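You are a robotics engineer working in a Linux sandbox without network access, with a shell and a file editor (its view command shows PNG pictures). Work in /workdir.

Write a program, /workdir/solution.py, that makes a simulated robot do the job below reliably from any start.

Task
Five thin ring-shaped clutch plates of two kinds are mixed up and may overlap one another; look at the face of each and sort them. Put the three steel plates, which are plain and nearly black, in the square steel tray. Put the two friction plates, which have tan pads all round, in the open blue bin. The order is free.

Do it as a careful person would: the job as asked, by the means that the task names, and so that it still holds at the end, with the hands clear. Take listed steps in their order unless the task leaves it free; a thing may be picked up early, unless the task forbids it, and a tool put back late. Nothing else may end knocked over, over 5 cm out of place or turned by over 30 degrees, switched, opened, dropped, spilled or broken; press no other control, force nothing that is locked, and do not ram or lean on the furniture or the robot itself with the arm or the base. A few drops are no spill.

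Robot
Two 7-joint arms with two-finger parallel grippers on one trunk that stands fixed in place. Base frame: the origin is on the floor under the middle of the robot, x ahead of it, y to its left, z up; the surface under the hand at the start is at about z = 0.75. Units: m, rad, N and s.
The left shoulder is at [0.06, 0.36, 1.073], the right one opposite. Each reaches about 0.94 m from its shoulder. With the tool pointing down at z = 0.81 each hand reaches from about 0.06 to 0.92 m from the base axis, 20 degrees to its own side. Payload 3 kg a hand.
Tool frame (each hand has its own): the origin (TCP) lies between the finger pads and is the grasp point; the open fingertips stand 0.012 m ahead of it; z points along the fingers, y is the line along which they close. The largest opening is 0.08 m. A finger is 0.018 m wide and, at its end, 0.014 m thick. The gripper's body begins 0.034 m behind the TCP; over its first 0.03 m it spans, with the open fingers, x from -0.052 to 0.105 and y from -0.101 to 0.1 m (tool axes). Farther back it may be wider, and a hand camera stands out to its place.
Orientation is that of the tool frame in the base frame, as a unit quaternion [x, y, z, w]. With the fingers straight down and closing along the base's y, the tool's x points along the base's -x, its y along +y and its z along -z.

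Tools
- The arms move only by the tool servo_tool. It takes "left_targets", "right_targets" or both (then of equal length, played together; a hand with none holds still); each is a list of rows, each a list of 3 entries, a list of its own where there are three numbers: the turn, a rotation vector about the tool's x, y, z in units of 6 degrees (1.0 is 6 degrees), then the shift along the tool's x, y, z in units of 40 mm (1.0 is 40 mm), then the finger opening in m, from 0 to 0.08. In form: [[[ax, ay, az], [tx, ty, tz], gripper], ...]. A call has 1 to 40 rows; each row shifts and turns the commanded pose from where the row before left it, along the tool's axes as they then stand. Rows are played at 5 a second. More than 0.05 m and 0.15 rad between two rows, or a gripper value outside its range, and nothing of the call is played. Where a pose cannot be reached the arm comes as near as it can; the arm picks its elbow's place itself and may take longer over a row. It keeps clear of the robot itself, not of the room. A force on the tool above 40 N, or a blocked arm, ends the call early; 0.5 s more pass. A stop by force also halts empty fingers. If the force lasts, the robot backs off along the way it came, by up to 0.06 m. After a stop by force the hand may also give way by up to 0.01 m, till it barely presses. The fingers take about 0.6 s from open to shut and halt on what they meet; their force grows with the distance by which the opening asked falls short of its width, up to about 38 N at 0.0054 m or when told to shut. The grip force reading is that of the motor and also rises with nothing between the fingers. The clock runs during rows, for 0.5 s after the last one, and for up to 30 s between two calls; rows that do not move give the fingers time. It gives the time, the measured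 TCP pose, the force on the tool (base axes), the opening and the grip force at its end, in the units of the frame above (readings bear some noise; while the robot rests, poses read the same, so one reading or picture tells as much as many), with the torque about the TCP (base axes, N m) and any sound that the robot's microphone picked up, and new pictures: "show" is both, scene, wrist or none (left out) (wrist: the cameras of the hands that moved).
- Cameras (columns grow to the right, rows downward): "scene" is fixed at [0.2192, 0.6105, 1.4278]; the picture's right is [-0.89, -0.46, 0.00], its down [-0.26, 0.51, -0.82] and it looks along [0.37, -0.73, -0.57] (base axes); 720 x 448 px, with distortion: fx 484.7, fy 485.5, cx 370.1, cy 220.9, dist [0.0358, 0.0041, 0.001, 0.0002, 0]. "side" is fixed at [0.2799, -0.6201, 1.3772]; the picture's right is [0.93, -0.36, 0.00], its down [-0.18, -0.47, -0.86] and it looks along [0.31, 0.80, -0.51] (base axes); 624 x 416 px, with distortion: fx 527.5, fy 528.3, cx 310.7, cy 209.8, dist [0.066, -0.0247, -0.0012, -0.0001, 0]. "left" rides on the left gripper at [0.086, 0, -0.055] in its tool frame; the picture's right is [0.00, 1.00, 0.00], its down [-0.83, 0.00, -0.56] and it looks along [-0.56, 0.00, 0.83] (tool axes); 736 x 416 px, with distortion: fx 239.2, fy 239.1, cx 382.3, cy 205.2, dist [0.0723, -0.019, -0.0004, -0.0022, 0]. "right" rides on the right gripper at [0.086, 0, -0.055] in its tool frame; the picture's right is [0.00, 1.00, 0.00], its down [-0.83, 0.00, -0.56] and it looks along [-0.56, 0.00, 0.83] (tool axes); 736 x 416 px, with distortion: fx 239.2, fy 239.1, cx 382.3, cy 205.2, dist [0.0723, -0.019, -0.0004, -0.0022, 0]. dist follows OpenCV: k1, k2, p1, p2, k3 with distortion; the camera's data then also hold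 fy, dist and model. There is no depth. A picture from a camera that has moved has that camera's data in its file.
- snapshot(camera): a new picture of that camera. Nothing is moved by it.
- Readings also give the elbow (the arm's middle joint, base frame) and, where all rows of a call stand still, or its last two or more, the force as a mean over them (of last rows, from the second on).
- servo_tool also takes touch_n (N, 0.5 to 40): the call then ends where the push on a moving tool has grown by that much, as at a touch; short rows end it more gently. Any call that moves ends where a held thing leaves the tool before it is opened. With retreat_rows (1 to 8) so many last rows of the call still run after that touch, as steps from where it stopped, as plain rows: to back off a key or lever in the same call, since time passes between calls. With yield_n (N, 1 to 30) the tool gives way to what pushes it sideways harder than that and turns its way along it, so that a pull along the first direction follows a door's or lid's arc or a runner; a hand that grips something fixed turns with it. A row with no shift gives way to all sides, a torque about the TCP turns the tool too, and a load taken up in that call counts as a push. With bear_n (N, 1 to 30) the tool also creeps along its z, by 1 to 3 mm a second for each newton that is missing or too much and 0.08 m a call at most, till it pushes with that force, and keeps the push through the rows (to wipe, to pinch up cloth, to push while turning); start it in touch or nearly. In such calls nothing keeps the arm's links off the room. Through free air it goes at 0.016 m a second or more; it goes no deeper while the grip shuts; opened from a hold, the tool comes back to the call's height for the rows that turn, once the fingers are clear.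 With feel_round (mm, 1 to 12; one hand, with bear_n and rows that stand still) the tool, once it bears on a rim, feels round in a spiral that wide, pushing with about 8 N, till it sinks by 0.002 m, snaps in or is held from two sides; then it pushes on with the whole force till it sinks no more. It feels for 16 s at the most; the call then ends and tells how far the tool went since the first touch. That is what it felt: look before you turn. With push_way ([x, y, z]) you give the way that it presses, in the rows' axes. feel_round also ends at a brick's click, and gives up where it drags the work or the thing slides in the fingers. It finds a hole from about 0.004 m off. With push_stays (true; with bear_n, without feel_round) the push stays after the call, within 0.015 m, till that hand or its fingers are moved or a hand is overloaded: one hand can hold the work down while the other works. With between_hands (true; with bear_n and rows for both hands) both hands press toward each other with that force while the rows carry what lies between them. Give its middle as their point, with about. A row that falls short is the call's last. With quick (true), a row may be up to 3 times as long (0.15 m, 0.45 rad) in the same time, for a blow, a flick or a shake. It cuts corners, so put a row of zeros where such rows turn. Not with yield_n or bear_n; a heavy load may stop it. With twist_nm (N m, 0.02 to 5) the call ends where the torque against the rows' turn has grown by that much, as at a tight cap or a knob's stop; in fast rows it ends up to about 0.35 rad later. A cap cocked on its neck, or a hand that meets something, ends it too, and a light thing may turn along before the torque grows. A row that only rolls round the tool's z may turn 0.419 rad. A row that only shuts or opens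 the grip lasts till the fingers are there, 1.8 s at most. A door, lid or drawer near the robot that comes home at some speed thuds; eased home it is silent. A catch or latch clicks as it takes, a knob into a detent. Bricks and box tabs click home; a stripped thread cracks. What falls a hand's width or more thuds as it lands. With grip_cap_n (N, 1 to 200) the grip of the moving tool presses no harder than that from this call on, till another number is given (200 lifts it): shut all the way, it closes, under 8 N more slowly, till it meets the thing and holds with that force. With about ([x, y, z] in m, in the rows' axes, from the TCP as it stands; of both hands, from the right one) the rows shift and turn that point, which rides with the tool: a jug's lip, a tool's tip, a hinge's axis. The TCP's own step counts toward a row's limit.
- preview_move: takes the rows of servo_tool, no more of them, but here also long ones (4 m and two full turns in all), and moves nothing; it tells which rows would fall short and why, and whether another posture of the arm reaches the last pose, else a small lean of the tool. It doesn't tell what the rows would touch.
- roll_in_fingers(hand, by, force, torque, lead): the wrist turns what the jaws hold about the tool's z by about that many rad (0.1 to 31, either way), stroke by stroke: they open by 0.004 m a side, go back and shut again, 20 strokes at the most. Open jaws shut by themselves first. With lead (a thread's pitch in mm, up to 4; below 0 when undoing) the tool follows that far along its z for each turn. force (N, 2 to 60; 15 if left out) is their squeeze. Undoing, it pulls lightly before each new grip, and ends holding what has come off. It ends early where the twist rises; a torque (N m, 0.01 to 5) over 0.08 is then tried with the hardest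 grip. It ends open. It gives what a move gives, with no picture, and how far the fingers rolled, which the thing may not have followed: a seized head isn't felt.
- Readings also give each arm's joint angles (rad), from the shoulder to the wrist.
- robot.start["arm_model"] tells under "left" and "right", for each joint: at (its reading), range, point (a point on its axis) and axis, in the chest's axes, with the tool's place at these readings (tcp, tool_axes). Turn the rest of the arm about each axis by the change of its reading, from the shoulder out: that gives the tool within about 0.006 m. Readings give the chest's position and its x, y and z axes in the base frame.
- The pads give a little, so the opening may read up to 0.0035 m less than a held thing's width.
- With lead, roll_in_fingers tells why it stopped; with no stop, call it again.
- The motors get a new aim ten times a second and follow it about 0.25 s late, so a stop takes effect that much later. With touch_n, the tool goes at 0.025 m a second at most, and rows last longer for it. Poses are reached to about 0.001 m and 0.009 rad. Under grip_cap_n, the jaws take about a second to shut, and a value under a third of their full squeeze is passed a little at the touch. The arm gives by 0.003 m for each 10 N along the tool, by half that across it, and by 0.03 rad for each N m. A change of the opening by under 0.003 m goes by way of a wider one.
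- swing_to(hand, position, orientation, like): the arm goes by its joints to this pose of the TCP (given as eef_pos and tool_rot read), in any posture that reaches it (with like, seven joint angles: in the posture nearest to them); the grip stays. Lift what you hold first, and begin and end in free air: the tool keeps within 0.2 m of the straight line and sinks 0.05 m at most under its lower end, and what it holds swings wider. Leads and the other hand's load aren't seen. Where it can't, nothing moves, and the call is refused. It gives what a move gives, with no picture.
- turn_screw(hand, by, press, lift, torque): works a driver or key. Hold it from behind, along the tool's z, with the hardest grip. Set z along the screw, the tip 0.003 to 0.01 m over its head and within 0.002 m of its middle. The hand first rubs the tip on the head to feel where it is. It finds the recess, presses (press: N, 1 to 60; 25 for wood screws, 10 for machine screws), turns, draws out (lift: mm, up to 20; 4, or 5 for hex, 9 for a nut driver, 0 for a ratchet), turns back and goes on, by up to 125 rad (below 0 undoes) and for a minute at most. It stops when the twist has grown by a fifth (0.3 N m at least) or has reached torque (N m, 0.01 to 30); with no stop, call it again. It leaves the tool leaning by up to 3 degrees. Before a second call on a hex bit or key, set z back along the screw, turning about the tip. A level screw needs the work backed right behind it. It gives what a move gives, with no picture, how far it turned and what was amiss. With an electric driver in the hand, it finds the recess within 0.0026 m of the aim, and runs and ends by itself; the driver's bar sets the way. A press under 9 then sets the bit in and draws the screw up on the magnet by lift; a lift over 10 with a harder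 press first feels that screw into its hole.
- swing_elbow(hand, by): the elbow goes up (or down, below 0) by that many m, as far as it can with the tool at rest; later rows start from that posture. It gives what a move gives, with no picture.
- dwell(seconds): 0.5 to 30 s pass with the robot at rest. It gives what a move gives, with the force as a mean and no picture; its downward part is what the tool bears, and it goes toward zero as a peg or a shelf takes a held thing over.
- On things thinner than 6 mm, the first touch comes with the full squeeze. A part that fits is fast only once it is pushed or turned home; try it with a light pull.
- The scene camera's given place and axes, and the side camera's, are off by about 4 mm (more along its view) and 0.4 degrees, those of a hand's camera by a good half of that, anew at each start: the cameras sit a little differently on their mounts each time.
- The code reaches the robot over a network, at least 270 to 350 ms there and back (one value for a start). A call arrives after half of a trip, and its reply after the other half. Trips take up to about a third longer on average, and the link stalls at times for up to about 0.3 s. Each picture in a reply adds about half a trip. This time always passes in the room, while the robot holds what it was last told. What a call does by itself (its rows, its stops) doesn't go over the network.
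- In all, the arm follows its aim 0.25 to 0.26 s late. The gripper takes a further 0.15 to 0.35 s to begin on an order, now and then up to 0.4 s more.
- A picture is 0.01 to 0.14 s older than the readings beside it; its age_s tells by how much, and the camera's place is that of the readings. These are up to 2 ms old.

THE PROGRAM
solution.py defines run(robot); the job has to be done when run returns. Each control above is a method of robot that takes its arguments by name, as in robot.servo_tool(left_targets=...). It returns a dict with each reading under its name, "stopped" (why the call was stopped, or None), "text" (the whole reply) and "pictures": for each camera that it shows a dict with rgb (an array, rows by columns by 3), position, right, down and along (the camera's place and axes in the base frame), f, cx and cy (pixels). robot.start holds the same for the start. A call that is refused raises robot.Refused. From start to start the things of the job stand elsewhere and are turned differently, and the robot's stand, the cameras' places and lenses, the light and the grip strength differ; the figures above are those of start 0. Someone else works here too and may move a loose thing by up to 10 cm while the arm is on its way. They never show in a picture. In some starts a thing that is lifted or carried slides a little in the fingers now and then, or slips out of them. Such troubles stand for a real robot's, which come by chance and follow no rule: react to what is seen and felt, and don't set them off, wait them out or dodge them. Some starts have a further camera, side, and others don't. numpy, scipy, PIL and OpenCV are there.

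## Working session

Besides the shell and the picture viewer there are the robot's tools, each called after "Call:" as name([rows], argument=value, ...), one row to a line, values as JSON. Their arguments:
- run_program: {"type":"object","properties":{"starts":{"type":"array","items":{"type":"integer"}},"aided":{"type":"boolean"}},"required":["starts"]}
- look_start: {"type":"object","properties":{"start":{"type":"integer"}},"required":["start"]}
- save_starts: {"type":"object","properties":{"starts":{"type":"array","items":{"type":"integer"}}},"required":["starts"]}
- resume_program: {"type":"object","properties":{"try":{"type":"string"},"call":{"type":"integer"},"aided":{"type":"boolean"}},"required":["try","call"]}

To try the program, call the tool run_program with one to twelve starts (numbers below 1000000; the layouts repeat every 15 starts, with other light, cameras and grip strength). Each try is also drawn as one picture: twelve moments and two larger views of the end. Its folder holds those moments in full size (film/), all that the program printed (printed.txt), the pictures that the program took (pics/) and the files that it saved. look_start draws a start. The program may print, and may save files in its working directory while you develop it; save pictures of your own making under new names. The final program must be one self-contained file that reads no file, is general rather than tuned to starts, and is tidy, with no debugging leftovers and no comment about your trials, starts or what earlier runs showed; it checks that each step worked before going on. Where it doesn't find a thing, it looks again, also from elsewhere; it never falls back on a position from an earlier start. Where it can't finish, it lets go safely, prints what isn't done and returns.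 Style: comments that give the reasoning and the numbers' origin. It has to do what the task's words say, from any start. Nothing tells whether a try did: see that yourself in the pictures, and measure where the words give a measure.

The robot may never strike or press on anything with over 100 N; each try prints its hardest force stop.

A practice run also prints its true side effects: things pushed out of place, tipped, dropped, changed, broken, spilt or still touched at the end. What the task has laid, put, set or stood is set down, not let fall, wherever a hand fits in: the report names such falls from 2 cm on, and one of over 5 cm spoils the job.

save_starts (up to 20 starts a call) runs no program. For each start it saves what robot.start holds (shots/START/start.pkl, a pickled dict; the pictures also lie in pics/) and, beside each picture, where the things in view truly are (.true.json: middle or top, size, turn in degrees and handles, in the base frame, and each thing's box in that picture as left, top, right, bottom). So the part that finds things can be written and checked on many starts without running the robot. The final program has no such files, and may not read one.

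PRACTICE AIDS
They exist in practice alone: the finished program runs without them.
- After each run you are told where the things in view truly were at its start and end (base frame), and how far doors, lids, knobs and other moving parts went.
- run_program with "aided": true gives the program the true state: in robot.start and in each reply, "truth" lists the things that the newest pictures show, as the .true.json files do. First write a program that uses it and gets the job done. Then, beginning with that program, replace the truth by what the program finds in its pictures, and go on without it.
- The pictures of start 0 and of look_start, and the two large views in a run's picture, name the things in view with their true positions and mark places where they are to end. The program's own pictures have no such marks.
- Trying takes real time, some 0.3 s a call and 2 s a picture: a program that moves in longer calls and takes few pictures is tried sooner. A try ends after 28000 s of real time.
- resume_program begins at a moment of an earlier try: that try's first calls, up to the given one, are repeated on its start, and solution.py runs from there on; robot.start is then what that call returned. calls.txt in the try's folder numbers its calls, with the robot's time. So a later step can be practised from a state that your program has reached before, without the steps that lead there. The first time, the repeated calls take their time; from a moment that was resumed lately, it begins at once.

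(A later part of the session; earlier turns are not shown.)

View /workdir/runs/035_start31004/film.png

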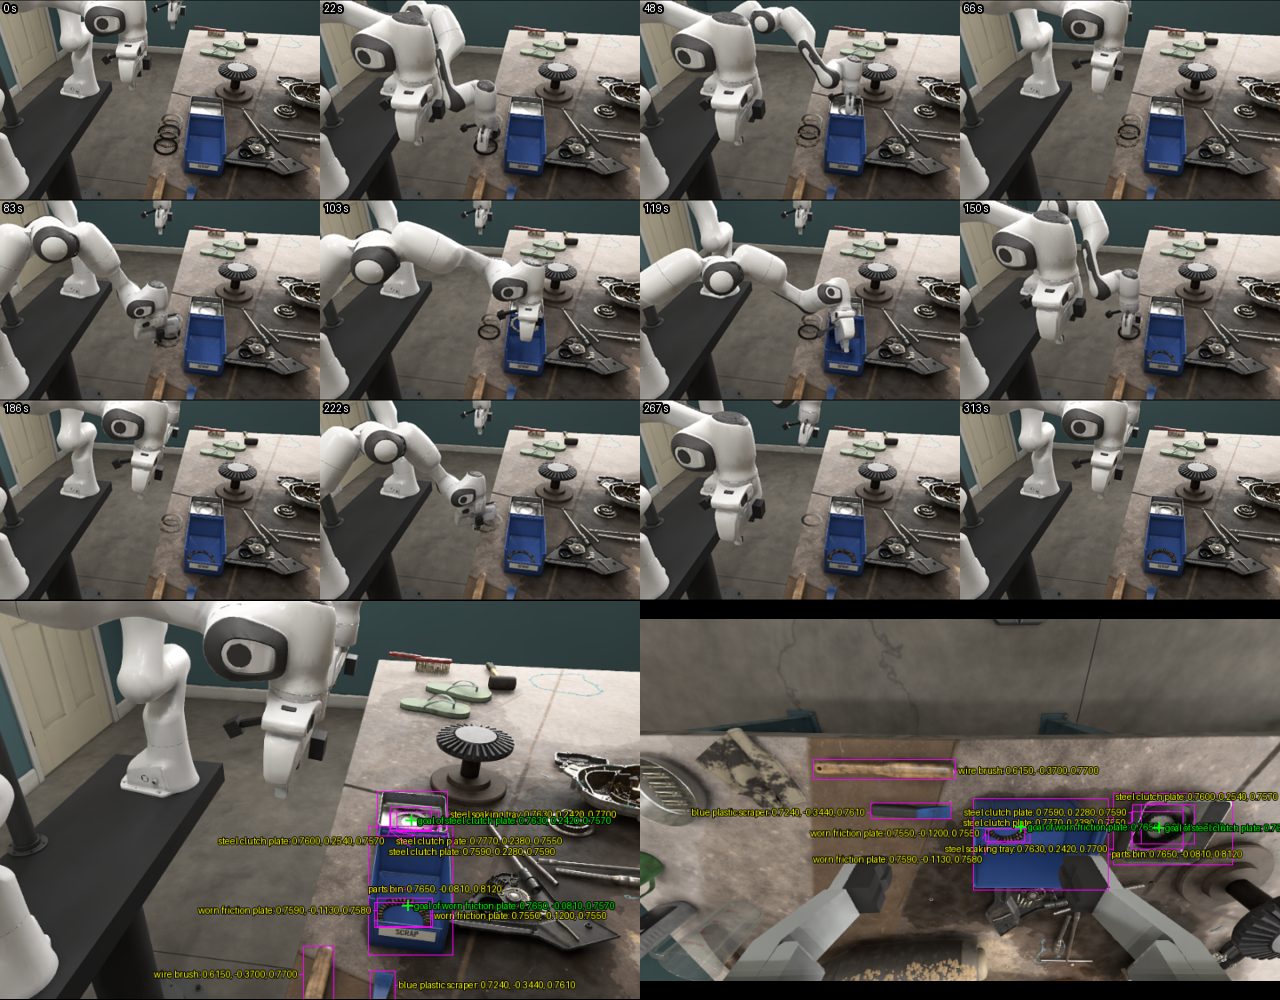

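```bash
cd /workdir && cmp solution.py runs/035_start31004/solution.py && echo same && grep -n -E "^(import|from) " solution.py && tail -5 solution.py
```

```text
same
12:from dataclasses import dataclass
14:import cv2
15:import numpy as np
16:from scipy.ndimage import maximum_filter, uniform_filter1d
17:from scipy.optimize import minimize
18:from scipy.spatial.transform import Rotation
        print(f"Stopping: {why}")
    for kind, name in ((STEEL, "tray"), (FRICTION, "bin")):
        left = max(WANTED[kind] - job.done[kind], sum(plate.kind == kind for plate in job.loose))
        print(f"Not done: {left} {kind} plate(s) not seen in the {name}." if left > 0
              else f"The {kind} plates are in the {name}.")
```

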